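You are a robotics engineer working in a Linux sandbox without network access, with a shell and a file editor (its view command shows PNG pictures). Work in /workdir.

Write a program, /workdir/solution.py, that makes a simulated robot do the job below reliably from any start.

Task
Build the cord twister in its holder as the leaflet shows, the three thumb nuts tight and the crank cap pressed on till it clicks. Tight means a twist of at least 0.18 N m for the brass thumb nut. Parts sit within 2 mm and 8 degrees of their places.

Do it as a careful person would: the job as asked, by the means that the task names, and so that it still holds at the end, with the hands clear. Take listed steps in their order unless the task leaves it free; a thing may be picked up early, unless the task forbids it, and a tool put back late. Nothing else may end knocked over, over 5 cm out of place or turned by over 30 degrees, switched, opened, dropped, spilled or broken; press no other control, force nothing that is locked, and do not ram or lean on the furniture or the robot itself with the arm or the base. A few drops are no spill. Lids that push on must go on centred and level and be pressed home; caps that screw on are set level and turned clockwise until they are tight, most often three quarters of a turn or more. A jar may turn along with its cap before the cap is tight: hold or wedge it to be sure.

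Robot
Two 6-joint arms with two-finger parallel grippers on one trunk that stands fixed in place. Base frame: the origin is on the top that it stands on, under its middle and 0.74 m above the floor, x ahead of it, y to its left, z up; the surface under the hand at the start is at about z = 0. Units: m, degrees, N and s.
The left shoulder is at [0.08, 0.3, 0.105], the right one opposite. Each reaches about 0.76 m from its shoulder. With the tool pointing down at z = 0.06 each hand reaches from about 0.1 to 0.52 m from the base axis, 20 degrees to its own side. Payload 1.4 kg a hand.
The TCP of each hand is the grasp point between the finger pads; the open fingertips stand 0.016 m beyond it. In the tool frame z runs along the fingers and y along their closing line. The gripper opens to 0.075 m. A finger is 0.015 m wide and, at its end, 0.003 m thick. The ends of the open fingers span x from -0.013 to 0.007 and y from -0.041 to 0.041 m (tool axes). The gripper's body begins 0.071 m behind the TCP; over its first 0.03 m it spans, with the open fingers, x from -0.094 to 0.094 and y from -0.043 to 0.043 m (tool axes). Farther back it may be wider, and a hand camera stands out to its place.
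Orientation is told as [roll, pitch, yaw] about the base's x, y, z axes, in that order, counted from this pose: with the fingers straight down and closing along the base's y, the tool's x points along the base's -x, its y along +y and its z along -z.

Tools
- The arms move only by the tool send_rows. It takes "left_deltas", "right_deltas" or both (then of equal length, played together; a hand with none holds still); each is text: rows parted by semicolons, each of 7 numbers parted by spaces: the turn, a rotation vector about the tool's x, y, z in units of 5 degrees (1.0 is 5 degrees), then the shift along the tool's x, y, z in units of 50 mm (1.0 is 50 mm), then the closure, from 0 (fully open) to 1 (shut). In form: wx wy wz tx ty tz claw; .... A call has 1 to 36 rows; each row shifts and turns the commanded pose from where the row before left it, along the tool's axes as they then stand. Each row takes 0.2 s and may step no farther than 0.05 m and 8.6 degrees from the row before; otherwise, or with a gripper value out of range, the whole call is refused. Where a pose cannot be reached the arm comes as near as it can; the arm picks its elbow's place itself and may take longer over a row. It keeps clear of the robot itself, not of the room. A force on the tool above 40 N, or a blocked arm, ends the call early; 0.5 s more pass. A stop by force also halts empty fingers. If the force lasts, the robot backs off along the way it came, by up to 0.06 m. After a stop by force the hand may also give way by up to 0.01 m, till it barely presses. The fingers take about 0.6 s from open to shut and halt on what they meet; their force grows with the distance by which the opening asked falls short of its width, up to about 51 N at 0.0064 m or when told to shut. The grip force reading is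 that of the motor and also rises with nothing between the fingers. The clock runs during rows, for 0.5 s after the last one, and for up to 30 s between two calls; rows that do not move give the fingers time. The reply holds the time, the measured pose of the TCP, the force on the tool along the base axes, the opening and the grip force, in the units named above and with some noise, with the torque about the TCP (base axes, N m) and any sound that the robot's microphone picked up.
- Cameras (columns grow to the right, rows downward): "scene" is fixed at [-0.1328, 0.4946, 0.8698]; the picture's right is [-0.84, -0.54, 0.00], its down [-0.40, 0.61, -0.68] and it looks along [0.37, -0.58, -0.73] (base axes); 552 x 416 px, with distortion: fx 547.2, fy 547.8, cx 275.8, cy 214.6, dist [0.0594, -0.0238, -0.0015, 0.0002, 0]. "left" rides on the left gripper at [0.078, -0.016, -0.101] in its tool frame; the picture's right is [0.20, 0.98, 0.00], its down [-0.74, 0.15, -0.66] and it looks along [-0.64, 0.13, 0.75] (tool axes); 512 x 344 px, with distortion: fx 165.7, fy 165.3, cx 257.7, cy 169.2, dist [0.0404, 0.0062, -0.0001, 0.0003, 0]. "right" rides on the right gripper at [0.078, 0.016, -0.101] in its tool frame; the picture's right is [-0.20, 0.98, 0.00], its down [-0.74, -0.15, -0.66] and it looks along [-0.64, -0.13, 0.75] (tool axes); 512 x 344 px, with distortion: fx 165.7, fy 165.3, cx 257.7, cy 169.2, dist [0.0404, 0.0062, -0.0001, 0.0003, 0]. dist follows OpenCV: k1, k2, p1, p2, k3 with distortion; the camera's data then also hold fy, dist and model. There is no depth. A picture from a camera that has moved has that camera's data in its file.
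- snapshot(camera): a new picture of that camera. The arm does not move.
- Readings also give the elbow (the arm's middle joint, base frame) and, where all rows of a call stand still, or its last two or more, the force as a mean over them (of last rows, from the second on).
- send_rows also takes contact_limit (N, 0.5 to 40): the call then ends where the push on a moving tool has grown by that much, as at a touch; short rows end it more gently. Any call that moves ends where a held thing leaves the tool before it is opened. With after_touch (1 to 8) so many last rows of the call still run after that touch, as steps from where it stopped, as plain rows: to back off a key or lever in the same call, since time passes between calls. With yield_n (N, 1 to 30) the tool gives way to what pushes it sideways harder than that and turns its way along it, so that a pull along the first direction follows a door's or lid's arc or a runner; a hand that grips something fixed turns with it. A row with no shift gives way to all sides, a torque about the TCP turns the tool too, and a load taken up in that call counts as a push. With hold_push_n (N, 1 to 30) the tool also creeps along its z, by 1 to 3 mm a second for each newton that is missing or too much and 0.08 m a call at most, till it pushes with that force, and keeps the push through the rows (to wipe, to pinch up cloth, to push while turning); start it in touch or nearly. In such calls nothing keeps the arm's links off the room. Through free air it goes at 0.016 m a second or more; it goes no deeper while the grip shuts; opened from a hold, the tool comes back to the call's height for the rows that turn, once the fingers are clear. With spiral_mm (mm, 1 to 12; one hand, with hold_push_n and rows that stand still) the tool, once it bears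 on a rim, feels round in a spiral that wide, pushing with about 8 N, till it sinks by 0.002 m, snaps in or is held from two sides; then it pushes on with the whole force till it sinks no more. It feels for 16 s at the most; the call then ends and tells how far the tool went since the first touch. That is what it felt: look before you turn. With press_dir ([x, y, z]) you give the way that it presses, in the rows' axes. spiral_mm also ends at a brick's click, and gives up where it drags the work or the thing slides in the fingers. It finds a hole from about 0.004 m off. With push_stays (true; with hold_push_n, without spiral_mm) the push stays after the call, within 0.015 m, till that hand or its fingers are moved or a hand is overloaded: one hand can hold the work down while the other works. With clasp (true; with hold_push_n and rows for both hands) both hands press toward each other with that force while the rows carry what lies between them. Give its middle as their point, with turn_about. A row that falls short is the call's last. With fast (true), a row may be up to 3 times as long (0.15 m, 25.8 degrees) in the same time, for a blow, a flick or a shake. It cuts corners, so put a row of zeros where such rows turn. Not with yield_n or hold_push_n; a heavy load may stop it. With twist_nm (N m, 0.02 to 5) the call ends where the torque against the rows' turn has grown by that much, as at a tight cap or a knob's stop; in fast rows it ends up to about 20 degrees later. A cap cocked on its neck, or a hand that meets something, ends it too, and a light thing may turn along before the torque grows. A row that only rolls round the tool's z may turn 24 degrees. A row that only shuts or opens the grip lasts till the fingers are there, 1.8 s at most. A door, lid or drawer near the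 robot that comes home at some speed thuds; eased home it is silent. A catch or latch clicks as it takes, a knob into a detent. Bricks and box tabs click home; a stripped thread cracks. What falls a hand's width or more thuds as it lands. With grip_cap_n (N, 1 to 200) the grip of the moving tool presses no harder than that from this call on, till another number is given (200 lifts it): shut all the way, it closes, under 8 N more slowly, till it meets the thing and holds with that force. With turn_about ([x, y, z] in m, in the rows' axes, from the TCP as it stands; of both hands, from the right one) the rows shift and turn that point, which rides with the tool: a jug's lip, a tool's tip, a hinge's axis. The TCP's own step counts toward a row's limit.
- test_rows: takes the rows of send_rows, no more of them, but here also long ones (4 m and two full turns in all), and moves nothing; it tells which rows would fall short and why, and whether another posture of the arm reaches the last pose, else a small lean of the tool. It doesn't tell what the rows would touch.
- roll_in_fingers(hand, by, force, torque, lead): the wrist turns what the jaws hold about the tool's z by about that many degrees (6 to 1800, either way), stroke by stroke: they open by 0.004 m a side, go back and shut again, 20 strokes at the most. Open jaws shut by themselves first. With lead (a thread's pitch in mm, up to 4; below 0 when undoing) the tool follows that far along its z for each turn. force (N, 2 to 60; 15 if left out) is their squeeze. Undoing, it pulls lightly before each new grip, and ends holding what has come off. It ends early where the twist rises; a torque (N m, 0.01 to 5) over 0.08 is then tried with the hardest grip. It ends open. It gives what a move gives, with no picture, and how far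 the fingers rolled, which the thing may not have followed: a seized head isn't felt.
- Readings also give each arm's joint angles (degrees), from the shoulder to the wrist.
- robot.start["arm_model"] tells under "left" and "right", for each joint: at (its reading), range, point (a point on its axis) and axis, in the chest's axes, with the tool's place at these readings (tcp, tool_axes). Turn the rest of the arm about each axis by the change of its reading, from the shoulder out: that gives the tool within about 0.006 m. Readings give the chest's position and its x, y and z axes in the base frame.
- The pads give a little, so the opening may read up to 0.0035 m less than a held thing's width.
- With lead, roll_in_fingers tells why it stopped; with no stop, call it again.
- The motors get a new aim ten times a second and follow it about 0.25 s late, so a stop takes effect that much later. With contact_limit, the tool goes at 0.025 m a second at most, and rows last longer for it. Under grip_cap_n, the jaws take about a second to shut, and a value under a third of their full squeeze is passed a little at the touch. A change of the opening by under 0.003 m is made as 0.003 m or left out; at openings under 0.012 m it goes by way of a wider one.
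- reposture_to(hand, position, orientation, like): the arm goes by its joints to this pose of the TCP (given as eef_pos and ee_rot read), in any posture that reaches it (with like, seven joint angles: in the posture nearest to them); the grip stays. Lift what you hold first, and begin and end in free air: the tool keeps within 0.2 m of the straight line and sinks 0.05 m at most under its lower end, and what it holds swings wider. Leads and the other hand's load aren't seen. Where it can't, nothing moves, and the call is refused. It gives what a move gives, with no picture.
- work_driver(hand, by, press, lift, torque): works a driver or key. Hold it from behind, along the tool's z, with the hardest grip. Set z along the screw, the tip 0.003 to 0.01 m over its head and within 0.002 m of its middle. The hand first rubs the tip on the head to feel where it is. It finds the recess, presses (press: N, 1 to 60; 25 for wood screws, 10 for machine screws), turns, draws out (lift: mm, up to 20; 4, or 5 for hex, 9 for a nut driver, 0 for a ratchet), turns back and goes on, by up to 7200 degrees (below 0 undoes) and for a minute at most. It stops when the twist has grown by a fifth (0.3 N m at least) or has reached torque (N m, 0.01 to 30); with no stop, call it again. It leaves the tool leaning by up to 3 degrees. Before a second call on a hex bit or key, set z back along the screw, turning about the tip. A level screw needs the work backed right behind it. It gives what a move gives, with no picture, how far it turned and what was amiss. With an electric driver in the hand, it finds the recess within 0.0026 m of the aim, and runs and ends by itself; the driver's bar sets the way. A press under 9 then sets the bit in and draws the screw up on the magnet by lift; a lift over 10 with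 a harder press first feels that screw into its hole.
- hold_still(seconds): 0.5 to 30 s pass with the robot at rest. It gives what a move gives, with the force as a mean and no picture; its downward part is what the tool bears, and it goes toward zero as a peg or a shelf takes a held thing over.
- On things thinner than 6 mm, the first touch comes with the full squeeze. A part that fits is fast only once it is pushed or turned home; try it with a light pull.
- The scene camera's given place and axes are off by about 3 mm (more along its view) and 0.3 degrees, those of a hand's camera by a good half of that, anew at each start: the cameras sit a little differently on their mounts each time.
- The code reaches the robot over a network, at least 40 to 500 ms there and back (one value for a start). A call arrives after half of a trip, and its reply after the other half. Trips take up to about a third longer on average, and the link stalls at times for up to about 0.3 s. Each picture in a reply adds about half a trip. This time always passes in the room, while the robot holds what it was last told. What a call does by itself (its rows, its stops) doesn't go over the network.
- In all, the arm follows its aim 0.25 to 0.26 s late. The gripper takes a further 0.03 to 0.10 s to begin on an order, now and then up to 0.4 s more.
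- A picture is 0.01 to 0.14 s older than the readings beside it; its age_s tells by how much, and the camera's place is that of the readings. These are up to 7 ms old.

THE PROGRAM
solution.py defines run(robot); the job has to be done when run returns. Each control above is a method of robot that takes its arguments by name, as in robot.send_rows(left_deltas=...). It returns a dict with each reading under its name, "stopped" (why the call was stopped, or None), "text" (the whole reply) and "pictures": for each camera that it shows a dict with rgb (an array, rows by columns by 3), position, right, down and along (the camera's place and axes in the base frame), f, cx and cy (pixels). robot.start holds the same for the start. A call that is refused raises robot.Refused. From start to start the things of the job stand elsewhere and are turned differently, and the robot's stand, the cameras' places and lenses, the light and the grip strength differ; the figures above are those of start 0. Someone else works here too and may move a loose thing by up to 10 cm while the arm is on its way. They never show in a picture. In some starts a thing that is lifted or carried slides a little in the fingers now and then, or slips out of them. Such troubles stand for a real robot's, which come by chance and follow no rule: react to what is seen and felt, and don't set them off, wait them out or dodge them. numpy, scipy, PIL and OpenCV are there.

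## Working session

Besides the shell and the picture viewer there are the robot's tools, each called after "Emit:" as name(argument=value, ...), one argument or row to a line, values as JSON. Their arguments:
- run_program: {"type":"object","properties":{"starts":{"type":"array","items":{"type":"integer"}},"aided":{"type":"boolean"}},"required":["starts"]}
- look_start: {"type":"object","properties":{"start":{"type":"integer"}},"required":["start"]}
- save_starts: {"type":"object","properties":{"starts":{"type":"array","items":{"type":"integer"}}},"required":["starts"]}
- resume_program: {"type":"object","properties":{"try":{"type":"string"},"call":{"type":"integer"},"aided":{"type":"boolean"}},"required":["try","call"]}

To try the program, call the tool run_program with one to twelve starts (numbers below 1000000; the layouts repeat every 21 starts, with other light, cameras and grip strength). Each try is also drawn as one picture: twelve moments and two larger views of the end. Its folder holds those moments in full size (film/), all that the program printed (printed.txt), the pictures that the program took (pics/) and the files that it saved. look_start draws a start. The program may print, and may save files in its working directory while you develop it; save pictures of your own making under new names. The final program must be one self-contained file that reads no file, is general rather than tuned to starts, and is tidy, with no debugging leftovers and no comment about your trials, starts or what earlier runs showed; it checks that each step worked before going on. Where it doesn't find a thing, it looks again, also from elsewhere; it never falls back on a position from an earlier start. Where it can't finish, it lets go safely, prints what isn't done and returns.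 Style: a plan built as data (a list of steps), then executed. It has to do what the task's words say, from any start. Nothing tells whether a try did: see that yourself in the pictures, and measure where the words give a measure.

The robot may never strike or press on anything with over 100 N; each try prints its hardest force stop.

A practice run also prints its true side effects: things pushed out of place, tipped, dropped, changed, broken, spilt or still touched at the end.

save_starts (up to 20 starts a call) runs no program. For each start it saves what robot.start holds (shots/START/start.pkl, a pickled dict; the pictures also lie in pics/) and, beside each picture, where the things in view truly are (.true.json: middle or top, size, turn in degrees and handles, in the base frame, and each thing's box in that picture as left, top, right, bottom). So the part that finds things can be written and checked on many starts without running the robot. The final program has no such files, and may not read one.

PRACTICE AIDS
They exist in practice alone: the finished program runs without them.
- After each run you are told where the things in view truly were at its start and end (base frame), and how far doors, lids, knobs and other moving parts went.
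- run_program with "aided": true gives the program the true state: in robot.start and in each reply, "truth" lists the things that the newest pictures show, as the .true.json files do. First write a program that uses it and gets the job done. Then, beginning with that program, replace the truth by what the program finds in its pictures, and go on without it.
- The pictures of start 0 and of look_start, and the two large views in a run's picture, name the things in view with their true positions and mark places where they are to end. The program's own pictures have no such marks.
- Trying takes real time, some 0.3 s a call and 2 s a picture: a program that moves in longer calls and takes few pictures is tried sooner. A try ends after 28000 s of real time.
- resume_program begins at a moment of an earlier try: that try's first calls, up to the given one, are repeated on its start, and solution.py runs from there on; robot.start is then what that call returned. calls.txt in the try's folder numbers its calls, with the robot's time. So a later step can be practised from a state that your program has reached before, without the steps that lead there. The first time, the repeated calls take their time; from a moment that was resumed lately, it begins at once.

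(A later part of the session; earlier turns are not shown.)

```bash
cd /workdir; wc -l src/*.py
```

```text
   192 src/a_geom.py
   134 src/b_camera.py
   200 src/c_calib.py
   151 src/d_shapes.py
   203 src/e_arm.py
    88 src/g_paddle.py
   156 src/h_parts.py
   297 src/i_see.py
   264 src/k_plan.py
   224 src/m_bench.py
   375 src/n_work.py
   358 src/p_job.py
  2642 total
```

```bash
cd /workdir; cat dev/x2.py; cat dev/full.py; cat dev/show.py
```

```text
from full import *
def terms(a,q):
    tool,cen=a.true_chain(q); h=hand_cloud(30,a.sign); R=room_solids(WORLD)
    return np.stack([segment_gap(place(tool,a.hull),cen[:,0],cen[:,1]).min(1)-.042,h.clearance(tool,R[4:6]),h.clearance(tool,R[2:4]),a.clearance(q,np.zeros((0,16)),.03),h.clearance(tool,[TABLE])],1)
def samples(a,n=100):
    rng=np.random.default_rng(0); out=[]
    for k,(lo,hi,xs,ys) in enumerate(((-25,20,(.08,.2),(-.45,-.15)),(-22,12,(.07,.12),(-.04,.04)),(-20,15,(.05,.18),(-.42,-.18)),(-45,20,(.08,.25),(.1,.35)))):
        m=40000; T=pose(tool_rotation(rng.uniform(-3.14,3.14,m),rng.uniform(-.8,.8,m),rng.uniform(-.6,.6,m)),rng.uniform((xs[0],ys[0],.015),(xs[1],ys[1],.09),(m,3)))
        q=a.joints(T); q=q[a.slack(q)>3*DEG][:5000]; t=terms(a,q)/MM; others=[j for j in (0,1,2,3) if j!=k and not(j==3 and k==0)]
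        ok=(t[:,k]>lo)&(t[:,k]<hi)&(t[:,others]>(8 if k in(0,2) else 18)).all(1)&(t[:,4]>0); out+=[(k,x,y) for x,y in zip(q[ok][:n],t[ok][:n])]
    return out
def row(a,b):
    w=inverse(a)@b; return ' '.join('%.5f'%v for v in (*turn_vector(w[:3,:3])/ROW_TURN,*w[:3,3]/ROW_SHIFT,.6))
def limits(job,r):
    a=job.arms[0]; log=[]; c0=[x.q for x in job.arms]
    for x in job.arms: x.follow([x.q-(0,14*DEG,0,0,0,0),x.parked])
    a.set_jaws(.03); last=None
    for k,q,t in samples(a):
        mid=np.radians([(-10,55,0,60)[k],-15,112,70,0,0])
        if k!=last: a.follow([mid]); last=k
        way=[a.command]+list(a.told_pose(mid+(q-mid)*np.array([[.5,0,0,0,.5,.5],[1,0,0,0,1,1],[1,.5,.5,.5,1,1],[1]*6])))
        try: txt=r.r.test_rows(right_deltas=';'.join(row(x,y) for x,y in zip(way,way[1:])))['text']
        except r.Refused as e: txt='refused %s'%e
        log.append((k,q,t,txt))
    pickle.dump(log,open('limits.pkl','wb')); a.set_jaws(.075)
    for x,q in zip(job.arms,c0): x.follow([q-(0,14*DEG,0,0,0,0),q])
def run(robot):
    n=int(os.getcwd().split('start')[1]); late=('spacer','cover','drive','nut','crank')
    if n in(65,66,56,73): Job.align_pinions=lambda s:None
    if n in(65,66,56): return runner(skip=('bush','pinion','nut 2','nut 3'),tmax=1150)(robot)
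    if n==73: return runner(skip=('bush','pinion','drive','crank'),tmax=1100)(robot)
    if n==57: return runner(first=limits,skip=('paddle','holder','other','bush','pinion','drive','cover','nut','crank'),tmax=1300)(robot)
    return runner(skip=('pinion',)+late,tmax=1200)(robot)
"dev harness: runs the plan with logs and saved states"
import sys;sys.path.insert(0,'/workdir/dev')
from off2 import *
import io,functools,resource
np.set_printoptions(precision=1,suppress=True,linewidth=250)
KN={k.name:k for k in KINDS+(PADDLE,RACK,TRAY)}
class P(pickle.Pickler):
    def persistent_id(s,o):
        if isinstance(o,Kind): return o.name
        if isinstance(o,Rec): return 'robot'
def save(o,path): P(open(path,'wb')).dump(o)
def restore(path,r=None):
    class U(pickle.Unpickler):
        def persistent_load(s,n): return r if n=='robot' else KN[n]
    return U(open(path,'rb')).load()
def slim(j,path,**more):
    V=j.views; j.views=[]; save(dict(job=j,**more),path); j.views=V
sn=lambda k:k.name.split()[-1] if k is not PINION and k is not DRIVE else k.name.split()[0]
ln=lambda T:np.degrees(np.arccos(-T[2,2]))
G={}
class Stop(Exception): pass
def loc(p): return np.rint(place(inverse(G['job'].origin),p)/MM).astype(int)
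def nearest_truth(kind,F):
    j,r=G['job'],G['r']; M=true_frame(j.origin); c=place(F,(kind.points.min(0)+kind.points.max(0))/2)
    T=[t for t in r.truth or [] if KIND.get(t['name'],PADDLE if 'paddle' in t['name'] and 'holder' not in t['name'] else None) is kind and 'centre' in t]
    if not T: return ''
    t=min(T,key=lambda t:norm(place(M,t['centre'])-c)); return 'T%s t%s'%((c-place(M,t['centre']))/MM,t.get('tilt'))
def desc(p): return '%s%s t%d s%.2f'%(sn(p.kind),loc(p.heart),tilt_of(p.frame)/DEG,p.score)
def hook(cls,name,after=None,before=None):
    f=getattr(cls,name)
    @functools.wraps(f)
    def g(s,*a,**k):
        x=before(s,*a,**k) if before else None; t=time.process_time(); o=f(s,*a,**k)
        if after: after(s,o,x,time.process_time()-t,*a,**k)
        return o
    setattr(cls,name,g)
def install(r):
    log=r.log; G['r']=r; G['pics']=[]; G['overlap']=[0]
    hook(Bench,'look',lambda s,v,x,t,a:(setattr(v,'call',r.n),setattr(v,'truth',r.truth),G['pics'].append({k:y for k,y in v.__dict__.items() if k not in('rgb','arm','open')}|dict(side=a.side,opening=a.opening,held=a.held and a.held.kind.name)),G.__setitem__('view',v)))
    hook(Bench,'inspect',lambda s,o,x,t,p,*a,**k:log('inspect',x,'->',o and desc(o),o and nearest_truth(o.kind,o.frame),'%.0fs'%t),lambda s,p,*a:desc(p))
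    hook(Bench,'search',lambda s,o,x,t,V:log('search',len(V),'%.0fs'%t,'new',[desc(p) for p in s.loose() if p not in x],'missing',[sn(k) for k in s.missing()]),lambda s,V:list(s.parts))
    def mv(m): return m and '%s %s c%.1f g%s o%d %s leans %d %d to %s t%d'%(desc(m.part),m.arm.side,m.cost,m.grip.width,m.opening/MM,np.rint(inverse(m.hand)[:3,3]/MM),ln(m.start@m.hand),ln(m.goal@m.hand),loc(m.goal[:3,3]),tilt_of(m.goal)/DEG)
    hook(Planner,'towards',lambda s,o,x,t,*a:log('PLAN',mv(o[0]) or 'NONE '+desc(s.part),'direct' if o[1] else 'relay','%.0fs'%t))
    hook(Job,'grasp_cost',lambda s,o,x,t,p,*a,**k:o>4 and log('cost',desc(p),len(a),bool(k),'%.1f'%o))
    hook(Planner,'shove',lambda s,o,x,t:log('SHOVE',desc(s.part),o and (o[0].side,o[2]/MM),'%.0fs'%t))
    hook(Job,'locate_paddle',lambda s,o,x,t:log('PADDLE',s.paddle.seated,difference(s.paddle.frame,x)/U6,[(t['centre'],t['yaw'],t['tilt']) for t in r.truth or [] if t['name']=='twister paddle'],'%.0fs'%t),lambda s:s.origin)
    hook(Handling,'hold_aside',lambda s,o,x,t:log('aside',s.arm.side,loc(s.part.heart),nearest_truth(s.kind,s.frame)))
    co=sol.colour_overlap
    def co2(*a): G['overlap']=o=co(*a); return o
    sol.colour_overlap=co2
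    hook(Handling,'grasp',lambda s,o,x,t:log('grasp ov%.2f open%.1f f%.0f'%(G['overlap'][0],s.arm.opening/MM,s.arm.reply[s.arm.side+'_finger_force']),difference(s.frame,s.move.start)[:3]/MM))
    def meas(s,o,x,t):
        log('measure',rot6(s.arm.tool).T@difference(s.frame,shifted(s.arm.tool,s.offset)@inverse(x))/U6,'sd',np.sqrt(np.diag(s.doubt)),'off',s.offset/MM,nearest_truth(s.kind,s.frame),'%.0fs'%t); G['shots'].append(label(draw(o,s.kind,s.frame,size=max(.05,2.4*s.kind.size),out=200),r.n))
    hook(Handling,'measure',meas,lambda s:s.hand)
    hook(Handling,'miss',lambda s,o,x,t,look=True:look and log('  miss',o,nearest_truth(s.kind,s.frame)))
    hook(Handling,'stir',lambda s,o,x,t,*a:log('  stir',np.array(a),s.miss(False)))
    hook(Handling,'sweep',lambda s,o,x,t,a,b,*c,**k:log('  sweep %d %d'%(a/DEG,b/DEG),'%.1f'%(s.spin/DEG),s.miss(False),'tw',s.arm.twist,'op%.1f'%(s.arm.opening/MM)))
    hook(Handling,'regrip',lambda s,o,x,t:log('  regrip %.1f'%(s.spin/DEG),s.miss(False),'tw',s.arm.twist,'op%.1f'%(s.arm.opening/MM)))
    hook(Handling,'tighten',lambda s,o,x,t,st,fr:log('  tighten',o,'free%.2f'%fr,'%.0f'%(s.spin/DEG),[c[3].get(s.arm.side+'_ft_torque',[0]*3)[2] for c in r.calls[x:]]),lambda s,*a:len(r.calls))
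    def conf(s):
        try: f0(s)
        finally: log('confirm ov%.2f'%G['overlap'][0],nearest_truth(s.kind,s.goal)); G['shots'].append(label(draw(G['view'],s.kind,s.goal,size=max(.05,2.4*s.kind.size),out=200),r.n))
    f0=Handling.confirm; Handling.confirm=conf
    hook(Handling,'lay_down',lambda s,o,x,t:log('laid',desc(s.part),s.part.inspected,nearest_truth(s.kind,s.part.frame)))
    hook(Job,'bring_home',None,lambda s,seat:(slim(s,'h%d.pkl'%r.n,step=G['step'],call=r.n),log('HOME h%d'%r.n)))
    tp=sol.tooth_phase
    def tp2(k,*a): o=tp(k,*a); log('  phase',sn(k),'%.1f %.2f'%(o[0]/DEG,o[1])); return o
    sol.tooth_phase=tp2
    oe=sol.open_end
    def oe2(*a): o=oe(*a); log('  open_end %.2f'%o); return o
    sol.open_end=oe2
    def tr(*a):
        log('TROUBLE',*a); G['troubles']=G.get('troubles',0)+1
        if G['troubles']>G.get('most',12): raise Stop('too many troubles')
    sol.print=tr
    def late(s,*a,**k):
        if r.t>G.get('tmax',1e9): raise Stop('too late')
    hook(Arm,'play',None,late)
    G['shots']=[]
def label(im,n): cv2.putText(im,str(n),(2,14),0,.5,(255,0,255),1); return im
def rot6(T): return np.kron(np.eye(2),T[:3,:3])
def pic(run,call,job=None):
    "a View of a run's picture"
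    L=pickle.load(open(run+'/pics.pkl','rb')); k=[d['call'] for d in L].index(call); d=L[k]; v=View.__new__(View); v.__dict__.update(d)
    files=sorted(glob.glob(run+'/pics/*.png'),key=lambda f:int(os.path.basename(f).split('_')[0]))
    v.rgb=np.ascontiguousarray(cv2.imread(files[k-len(L)])[...,::-1]); v.open=np.ones(v.rgb.shape[:2],bool)
    job=job or restore(run+'/last.pkl')['job']; v.arm=[a for a in job.arms if a.side==d['side']][0]; p=v.pose; v.pose=v.arm.mount
    cover_up(v,[skin(c,10) for c,_ in hand_pieces(d['opening'],v.arm.sign)[:-2]],4); v.pose=p; return v
def runner(state=None,upto=99,first=None,extra=None,skip=(),tmax=1e9):
    def run(robot):
        G['tmax']=tmax
        r=Rec(robot); install(r); k0=0; home=False
        if state:
            D=restore('/workdir/runs/'+state,r); job=D['job']; job.__dict__.setdefault('last_seen',[]); k0=D['step']; r.n=D['call']; home=os.path.basename(state)[0]=='h'
            if k0==1: job.views=[thaw(d,sol,{a.side:a for a in job.arms}) for d in pickle.load(open('/workdir/runs/'+os.path.dirname(state)+'/views.pkl','rb'))]
        else: job=Job(r)
        G['job']=job; ok=False
        try:
            if first: first(job,r)
            for k,step in list(enumerate(PLAN))[k0:upto]:
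                G['step']=k
                if any(w in step.name for w in skip): continue
                if home:
                    home=False
                    try: job.bring_home(step.seat or PADDLE_SEAT); continue
                    except Trouble as e: r.log('TROUBLE',e)
                r.log('STEP s%d'%k,step.name,'cpu%d'%time.process_time()); slim(job,'s%d.pkl'%k,step=k,call=r.n)
                if k==1: pickle.dump([freeze(v) for v in job.views],open('views.pkl','wb'))
                carry_out(job,step)
            ok=True
            if extra: extra(job,r)
        except Exception as e: r.log('FAILED',traceback.format_exc()[-700:] if not isinstance(e,(Unfinished,Stop)) else e)
        slim(job,'last.pkl',step=G.get('step',0)+ok,call=r.n); pickle.dump(G['pics'],open('pics.pkl','wb')); pickle.dump(r.calls,open('calls.pkl','wb'))
        if G['shots']: sheet(G['shots'],8,'shots.png')
        r.log('END',ok,'cpu%d'%time.process_time(),'rss%d'%(resource.getrusage(0).ru_maxrss/1e3)); print('ok' if ok else 'FAILED at %s'%PLAN[G.get('step',0)].name)
    return run
import re,sys
t=open(sys.argv[1]+'/out.txt').read()
t=re.sub(r'\n(?! *\d+ +\d+\.\d )',' ',t); t=re.sub(r' +',' ',t).replace('[ ','[').replace(' ]',']').replace('np.float64','')
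for l in t.split('\n'): print(l.strip()[:int(sys.argv[2])])
```

```bash
cd /workdir; cat src/n_work.py
```

```text
# ---------------------------------------------------------------- handling one part

FINE = (2.5, 1.6, 1, 0.7, 0.5)
PRESENT = 0.35
NUT_TURNS, TIGHT = 6.3, 0.25


class Stuck(Trouble):
    """A held part did not go into its seat."""


def realigned(kind, old, new):
    """A part's new frame, spun like the old one if its spin cannot be seen."""
    if not kind.round:
        return new
    if new[:3, 2] @ old[:3, 2] < 0:
        new = new @ pose(TOOL_DOWN, kind.height * UP)
    return pose(shortest_turn(old[:3, 2], new[:3, 2]) @ old[:3, :3], new[:3, 3])


class Handling:
    """One arm bringing one part to a goal frame. Heights and misses are in mm from that goal."""

    def __init__(self, bench, move):
        self.bench, self.move, self.arm, self.part, self.kind = bench, move, move.arm, move.part, move.part.kind
        self.hand, self.goal = move.hand, move.goal
        self.offset, self.doubt, self.retreat = np.zeros(3), np.eye(3), None

    @property
    def around(self):
        return self.bench.solids(self.part)

    @property
    def frame(self):
        """Where the held part is, by the joints and by what the last picture added to them."""
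        return shifted(self.arm.tool, self.offset) @ inverse(self.hand)

    @property
    def load(self):
        return Cloud(place(inverse(self.hand), self.kind.points))

    @property
    def spin(self):
        """How far the hand is turned from the goal; clockwise it may be over half a turn."""
        return wrap(yaw_of(self.frame) - yaw_of(self.goal) + 2) - 2

    def tool_at(self, height, spin=0.0):
        return shifted(self.goal @ flat_pose(0, 0, spin) @ self.hand, height * MM * UP)

    def reach(self):
        arm, move = self.arm, self.move
        if arm.opening > move.opening + 2 * MM:
            arm.set_jaws(move.opening)
        self.bench.go(arm, arm.joints(shifted(move.start @ move.hand, move.way_in)))
        if arm.opening < move.opening - 2 * MM:
            arm.set_jaws(move.opening)

    def grasp(self):
        """Goes to the part, makes sure that it is still there, and closes on it."""
        arm, kind, move, part, bench = self.arm, self.kind, self.move, self.part, self.bench
        self.reach()
        view = bench.look(arm)
        doubt = spread((2, 2, 0.3), (0.3, 0.3, 3) if abs(part.frame[2, 2]) > 0.999 else 1.5)
        frame = realigned(kind, move.start, fit_edges(kind, part.frame, [view], self.around, FINE, doubt)[0])
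        if not (part.confirmed or part.seated) and colour_overlap(kind, frame[None], [view], self.around)[0] < PRESENT:
            found = bench.inspect(part)
            if found:
                found.confirmed = norm(found.heart - part.heart) < 3 * MM
            raise Trouble(f"a {kind.name} was not seen where it had been")
        pick = frame @ move.hand
        self.retreat = shifted(pick, move.way_in)
        arm.glide(shifted(pick, 0.25 * move.way_in), 12 * MM)
        arm.settle(pick)
        arm.set_jaws(0, grip_cap_n=200)
        if not -5.5 * MM < arm.opening - move.grip.width * MM < 2.5 * MM:
            raise Trouble(f"the fingers missed a {kind.name}")
        held = inverse(arm.tool) @ frame
        held[:3, :3] = shortest_turn(held[:3, 2], held[:3, 2] * (1, 0, 1)) @ held[:3, :3]
        held[1, 3] -= place(held, np.array([move.grip.x, 0, np.mean(move.grip.z)]) * MM)[1]
        self.hand = inverse(held)

    def take(self):
        self.grasp()
        self.arm.held, self.part.seated, self.retreat = self.part, False, None
        self.arm.glide(shifted(self.arm.tool, self.move.way_up), 6 * MM)

    def sight(self):
        """A picture from the hand, tied to the paddle if that is in its holder."""
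        arm, bench = self.arm, self.bench
        view = bench.look(arm)
        if bench.paddle.seated:
            marks = [part for part in bench.parts if part.seated and part.kind in (COVER, SPACER) and part is not self.part]
            register(view, bench.origin, marks, np.r_[self.around, self.kind.solids(self.frame)])
            self.offset = (view.pose @ inverse(arm.mount))[:3, 3] - arm.tool[:3, 3]
        return view

    def miss(self, look=True):
        if look:
            self.sight()
        return (self.frame[:3, 3] - self.goal[:3, 3]) / MM

    def measure(self):
        """Finds how the part sits in the fingers; it may have slid or swung there."""
        kind, view, tool = self.kind, self.sight(), shifted(self.arm.tool, self.offset)
        axes, upright = np.kron(np.eye(2), tool[:3, :3]), spread((0, 0, 1.5), (0, 0, 0 if kind.round else 1.5))
        fits = [fit_edges(kind, self.frame, [view], self.around, FINE, axes @ spread((1, 0.6, 1), (0.7, 2.8, 0.7)) @ axes.T + upright)]
        for swing in (0, -12, 12):
            guess = turned_about(self.frame, place(tool, 8 * MM * UP), swing * DEG * tool[:3, 1])
            wide = axes @ spread((5, 0.6, 5), (0.7, 10, 0.7)) @ axes.T + upright
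            frame, score, doubt = fit_edges(kind, guess, [view], self.around, (8, 6, 4) + FINE, wide)
            fits.append((frame, score - 0.08, doubt))
        frame, _, doubt = max(fits, key=lambda fit: fit[1])
        frame = realigned(kind, self.frame, frame)
        lever = np.c_[np.eye(3), np.cross(np.eye(3), frame[:3, 3] - place(frame, kind.heart)).T] / MM
        self.hand, self.doubt = inverse(frame) @ tool, lever @ doubt @ lever.T
        return view

    def carry(self, rise, strict=True):
        """Brings the part over its goal and measures it there."""
        arm = self.arm
        self.bench.go(arm, arm.joints(self.tool_at(rise)), self.load)
        if arm.opening < 2 * MM:
            raise Trouble(f"a {self.kind.name} has left the fingers")
        self.measure()
        if strict and arm.clearance(np.nan_to_num(arm.joints(self.tool_at(0))), self.around)[0] < -1.5 * MM:
            raise Trouble(f"a {self.kind.name} has slid too far in the fingers")
        arm.trim = 0.8 * (arm.true_pose(arm.told_joints(arm.command))[:3, 3] - arm.tool[:3, 3]) - self.offset

    def hold_aside(self):
        """Holds the part level and high on the arm's own side."""
        arm, draw = self.arm, self.bench.random.uniform
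        frames = pose(axis_turn(2, draw(-2, 2, 600)), arm.foot + draw((0.1, -0.35, 0.03), (0.4, 0.35, 0.15), (600, 3)))
        q = arm.joints(frames[arm.sign * (self.goal[1, 3] - frames[:, 1, 3]) > 0.34] @ self.hand)
        q = q[arm.slack(q) > 8 * DEG]
        q = q[arm.clearance(q, self.bench.obstacles(arm), load=self.load) > 25 * MM]
        if not len(q):
            raise Trouble(f"there is no room to hold the {self.kind.name}")
        self.bench.go(arm, q[arm.effort(q).argmin()], self.load)
        self.part.frame = self.frame

    def hover(self, *heights, look=True):
        """Comes down over the goal in steps, making up for the joints' sag and friction at each."""
        for height in heights:
            self.arm.glide(self.tool_at(height), 4 * MM, rest=1)
            self.arm.trim = self.arm.trim - 0.7 * (self.miss(look) - height * UP) * MM

    def aim(self, height, force=0.0, spin=0.0, aside=(0, 0, 0)):
        return self.arm.aim(shifted(self.tool_at(height, spin), np.multiply(aside, MM)), -force * UP, inverse(self.hand)[:3, 3])

    def press(self, height, force=0.0):
        goal = self.aim(height, force)
        self.arm.move([*between(self.arm.command, goal, 2.5 * MM), goal, goal])

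    def arc(self, start, end, height, force, step):
        """The poses that turn the hand about the goal's axis."""
        return [self.aim(height, force, spin) for spin in np.linspace(start, end, 1 + max(1, math.ceil(abs(end - start) / step)))[1:]]

    def sweep(self, start, end, height, force=0.0, step=3 * DEG):
        self.arm.move(self.arc(start, end, height, force, step))

    def stir(self, height, force, size):
        """Rubs the part round on what it has met."""
        ring = [self.aim(height, force, size * DEG * math.sin(1.5 * angle), size * heading(angle)) for angle in np.arange(17) * math.pi / 4]
        self.arm.move([*between(self.arm.command, ring[0], 2.5 * MM), *ring[1:], *[self.aim(height, force)] * 2])

    def feel_in(self, mouth, taps=20, reach=0.9):
        """Taps the part on the mouth of its seat, each time where it most likely fits, until it sinks in."""
        arm, random = self.arm, self.bench.random
        self.hover(mouth + 8, mouth + 5)
        errors = random.multivariate_normal(np.zeros(3), 1.5 * self.doubt + 0.3 * np.eye(3), 3000)
        weights = np.ones(len(errors))
        for tap in range(taps):
            weights /= weights.sum()
            choices = -errors[random.choice(len(errors), 150, p=weights), :2]
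            gaps = choices[:, None] + errors[:, :2]
            aim = np.r_[choices[(np.exp(-dot(gaps, gaps) / 2) @ weights).argmax()], -weights @ errors[:, 2]]
            rows = [self.aim(mouth + height, force, aside=aim) for height, force in
                    ((5, 0), (5, 0), (3.2, 0), (1.6, 0), (0, 0), (-0.6, 0.8), (-1.2, 1.6), (-1.8, 2.5), (-1.8, 2.5))]
            arm.move([*between(arm.command, rows[0], 4 * MM), *rows[1:]])
            miss = self.miss() - mouth * UP
            if miss[2] < aim[2] - 2.5:
                arm.move([self.aim(mouth - depth, 2, aside=(*miss[:2], aim[2])) for depth in (3.5, 5, 6.5, 6.5, 6.5)])
                miss = self.miss(False) - mouth * UP
                if miss[2] < aim[2] - 5:
                    self.hand = inverse(self.goal) @ shifted(self.tool_at(0), np.r_[miss[:2], aim[2]] * MM)
                    return
            if abs(miss[2] - aim[2]) > 2.5:
                errors = errors * 1.2 - (miss[2] - aim[2]) * UP
            weights *= 1 - 0.85 * ramp(norm((errors + miss)[:, :2]), reach + 0.4, reach - 0.4)
            weights *= (np.exp(-(errors[:, 2] + miss[2]) ** 2) + 0.02) ** (0.2 if tap else 1)
            arm.trim = arm.trim + 0.5 * (aim - miss) * (1, 1, 0) * MM
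        raise Stuck(f"a {self.kind.name} did not find its seat")

    def lower(self, end=0.0, force=2.0, step=10.0, steer=0.0):
        """Lowers the part in steps to a height and presses it there, stirring it wherever it sticks."""
        start = self.miss(False)[2]
        for height in np.linspace(start, end, 2 + int(max(start - end, 0) / step))[1:]:
            last = height == end
            self.press(height, force * last)
            for stirs in range(4):
                miss = self.miss(steer > 0 or last)
                self.arm.trim = self.arm.trim - steer * miss * (1, 1, 0) * MM
                if miss[2] < height + (2.5 if last and not stirs else 4):
                    break
                if stirs == 3:
                    raise Stuck(f"a {self.kind.name} stuck {miss[2]:.0f} mm over its seat")
                self.stir(height, force + stirs, 1 + stirs)

    def withdraw(self, rise):
        if norm(self.miss(False)[:2]) < 20 and self.miss(False)[2] < rise:
            self.arm.glide(shifted(self.arm.tool, (rise - self.miss(False)[2]) * MM * UP), 3 * MM)

    def release(self):
        arm, tool = self.arm, self.arm.tool
        arm.trim = np.zeros(3)
        arm.glide(tool)
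        arm.set_jaws(self.move.grip.width * MM + LET_GO)
        arm.held, self.part.frame, self.retreat = None, self.goal, shifted(tool, self.move.way_out)
        arm.glide(self.retreat)
        self.retreat = None

    def confirm(self):
        """Checks by sight that the released part is at its goal."""
        self.hand = inverse(self.goal) @ shifted(self.arm.tool, self.offset)
        view = self.sight()
        frame = fit_edges(self.kind, self.goal, [view], self.around, FINE, spread((0.3, 0.3, 3), 0.5))[0]
        if abs(frame[2, 3] - self.goal[2, 3]) > 4 * MM or colour_overlap(self.kind, frame[None], [view], self.around)[0] < PRESENT:
            raise Trouble(f"a {self.kind.name} was not seen in its seat")
        self.part.seated = True

    def lay_down(self):
        """Puts the held part on the free spot that is its goal, and sees how it has come to lie."""
        self.carry(RELAY_RISE / MM, False)
        self.hover(6, look=False)
        room = self.arm.clearance(np.nan_to_num(self.arm.joints(self.tool_at(0))), self.around)[0]
        self.arm.glide(self.tool_at(max(-0.5, -room / MM)), 3 * MM, rest=1)
        self.release()
        part, view = self.part, self.bench.look(self.arm)
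        frame = fit_edges(self.kind, self.goal, [view], self.around, (4,) + FINE, spread((4, 4, 0.5), (3, 3, 8)))[0]
        found = appraised(self.kind, realigned(self.kind, self.goal, frame), [view], self.around, FINE, spread(0.5, 1))
        part.frame, part.confirmed = realigned(self.kind, self.goal, found.frame), False
        part.inspected = found.score > SURE and norm(part.heart - place(self.goal, self.kind.heart)) < 5 * MM
        part.score = found.score if part.inspected else LIKELY

    def abandon(self):
        """Empties the hand after a trouble, and leaves the part to be looked at again."""
        arm, part, bench = self.arm, self.part, self.bench
        if arm.held and arm.opening > 2 * MM:
            self.withdraw(60 if self.kind in (SPACER, COVER, PINION) else 30)
            bench.failed_grasps.append(self.move.start @ self.move.hand)
            frames = np.concatenate([like_frames(self.kind, frame, 2) for frame in bench.resting_places(part, (0,))])
            holds = Holds(arm, self.kind, frames, self.around, RELAY_RISE, choices=(self.hand[None], np.array([self.move.grip]), np.zeros(1)))
            holds.costs += 4 * (0 not in self.kind.rests) * (frames[:, 2, 2] > 0.99)
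            move = best_move(part, [holds], [holds])
            self.goal = move.goal if move else self.move.start
            self.move = replace(self.move, way_out=move.way_out if move else self.move.way_in)
            return self.lay_down()
        if arm.held:
            arm.held, part.frame = None, self.goal if norm(self.miss(False)[:2]) < 10 else at_rest(self.kind, self.frame, self.around)
            arm.glide(shifted(arm.tool, 10 * MM * UP))
        elif self.retreat is not None:
            bench.failed_grasps.append(self.move.start @ self.move.hand)
            arm.set_jaws(max(self.move.opening, arm.opening + LET_GO))
            retreat, self.retreat = self.retreat, None
            arm.glide(retreat)
        if not part.seated:
            part.score, part.inspected, part.confirmed = LIKELY, False, False

    # how each kind of part is brought home

    def slip_in(self, seat):
        self.feel_in(seat.mouth)
        self.lower(force=seat.force)

    def slide_in(self, seat):
        """Sets the paddle down nose first, slides it up to the holder's front lips, and lowers its handle into the fork."""
        level = self.goal
        ahead, tipped = level[:3, 0], turned_about(level, place(level, 50 * MM * UP), 2 * DEG * level[:3, 1])
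        self.goal = shifted(tipped, -7 * MM * ahead)
        try:
            self.hover(18, 13, 10, look=False)
            self.press(3, 2)
            self.arm.move([self.aim(3, 2, aside=way * ahead) for way in (3, 6, 9, 12, 14)]
                          + [self.aim(2, 3, 3 * DEG * math.sin(phase), 13 * ahead) for phase in np.arange(25) * math.pi / 6])
        finally:
            self.goal = level
        self.arm.move([self.aim(height, 3, aside=way * ahead) for height, way in ((1, 4), (0, 2), (0, 0), (0, -1), (0, -1))])

    def steer_down(self, seat):
        self.hover(seat.mouth + 10, seat.mouth + 7, seat.mouth + 4)
        self.lower(force=seat.force, step=3.5, steer=0.4)

    def mesh_in(self, seat):
        """Turns the drive gear's teeth to the gaps of the pinions', and tries round about that until it sinks."""
        view, goal = self.sight(), self.goal
        wanted = 7.5 * DEG - self.bench.pinion_phase / 2 + yaw_of(self.bench.origin)
        spin = wrap(wanted - yaw_of(goal) - tooth_phase(DRIVE, self.frame, [view], self.around)[0], 15 * DEG)
        for tried, offset in enumerate((0, -2, 2, 0, -4, 4, -1, 1, -6, 6)):
            self.goal = shifted(goal @ flat_pose(0, 0, spin + offset * DEG), min(tried, 2) * 0.6 * MM * heading(2.4 * tried))
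            self.hover(*(seat.mouth + np.array([14, 10, 6.5, 3])))
            self.press(seat.mouth - 1, 1.5)
            if self.miss()[2] > seat.mouth - 3:
                self.stir(seat.mouth - 1, 2.5, 1.5)
            if self.miss(False)[2] < seat.mouth - 3:
                return self.lower(force=seat.force)
        raise Stuck("the drive gear did not mesh")

    def turn_in(self, seat):
        """Sets the crank on the shaft and turns it to and fro until it drops on the square."""
        arm = self.arm
        self.feel_in(seat.mouth)
        self.lower(11, 2)

        def cost(end):
            tools = np.array([self.tool_at(6, spin) for spin in np.linspace(0, end, 8)])
            return (awkwardness(arm, tools) + tightness(arm.clearance(np.nan_to_num(arm.joints(tools)), self.around) + MM)).max()

        end = min((seat.sweep * DEG, -seat.sweep * DEG), key=cost)
        if cost(end) == np.inf:
            raise Trouble("there is no room to turn the crank")
        height, spin = self.miss(False)[2], 0.0
        for stage in np.abs((np.arange(1, 31) + 5) % 10 - 5):
            if self.miss(False)[2] < 7:
                break
            self.sweep(spin, end * stage / 5, height, 3)
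            spin = end * stage / 5
        self.sweep(spin, 0, self.miss(False)[2], 1, 4 * DEG)
        self.lower(force=seat.force)

    def click_on(self, seat):
        self.arm.clicked = False
        self.feel_in(seat.mouth, 25, 0.6)
        self.lower(1.5, 3)
        for force in (6, 9, 13, 17, 21):
            self.press(0, force)
            if self.arm.clicked:
                return self.press(0, force + 2)
        raise Stuck("the cap did not click")

    def screw_down(self, stroke):
        """Runs a nut down its stud with a light grip that slips once it is snug, and tightens it with a firm one."""
        arm, twists = self.arm, []
        self.reach()
        self.sight()
        self.retreat, arm.trim = self.tool_at(20), -self.offset
        self.hover(8, 3, 0, look=False)
        for turns in (NUT_TURNS, 1, 2, 3):
            for _ in range(math.ceil(2 * math.pi * turns / stroke)):
                arm.move([*self.regrip(), *self.arc(0, -stroke, 0, 1, 21 * DEG), self.aim(0, 1, -stroke)], fast=True, grip_cap_n=14)
                if not 20 * MM < arm.opening < 30 * MM:
                    raise Trouble("the fingers missed a thumb nut")
                twists.append(arm.twist)
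                arm.trim = arm.trim - 0.3 * (self.miss(False)[2] + 1) * MM * UP
            arm.move(self.regrip(), fast=True, grip_cap_n=46)
            if self.tighten(stroke, np.median(twists[:8])):
                return self.release()
        raise Trouble("a thumb nut did not get tight")

    def regrip(self):
        """The steps that let go of a nut, turn the hand back and close it again."""
        return [self.aim(0, 0, self.spin), NUT_OPENING, *self.arc(self.spin, 0, 0, 0, 21 * DEG), self.aim(0), 0.0]

    def tighten(self, stroke, free):
        """Turns a nut on with a grip that slips before the thread would strip. Tells whether it got tight."""
        twists = []
        for spin in np.arange(6 * DEG, stroke, 4 * DEG):
            self.arm.move([self.aim(0, 0, -spin)] * 2)
            twists.append(self.arm.twist - free)
            if sum(twist > TIGHT for twist in twists) >= 3:
                return True
            if len(twists) > 10 and max(twists) < TIGHT / 2:
                break
        return False
```

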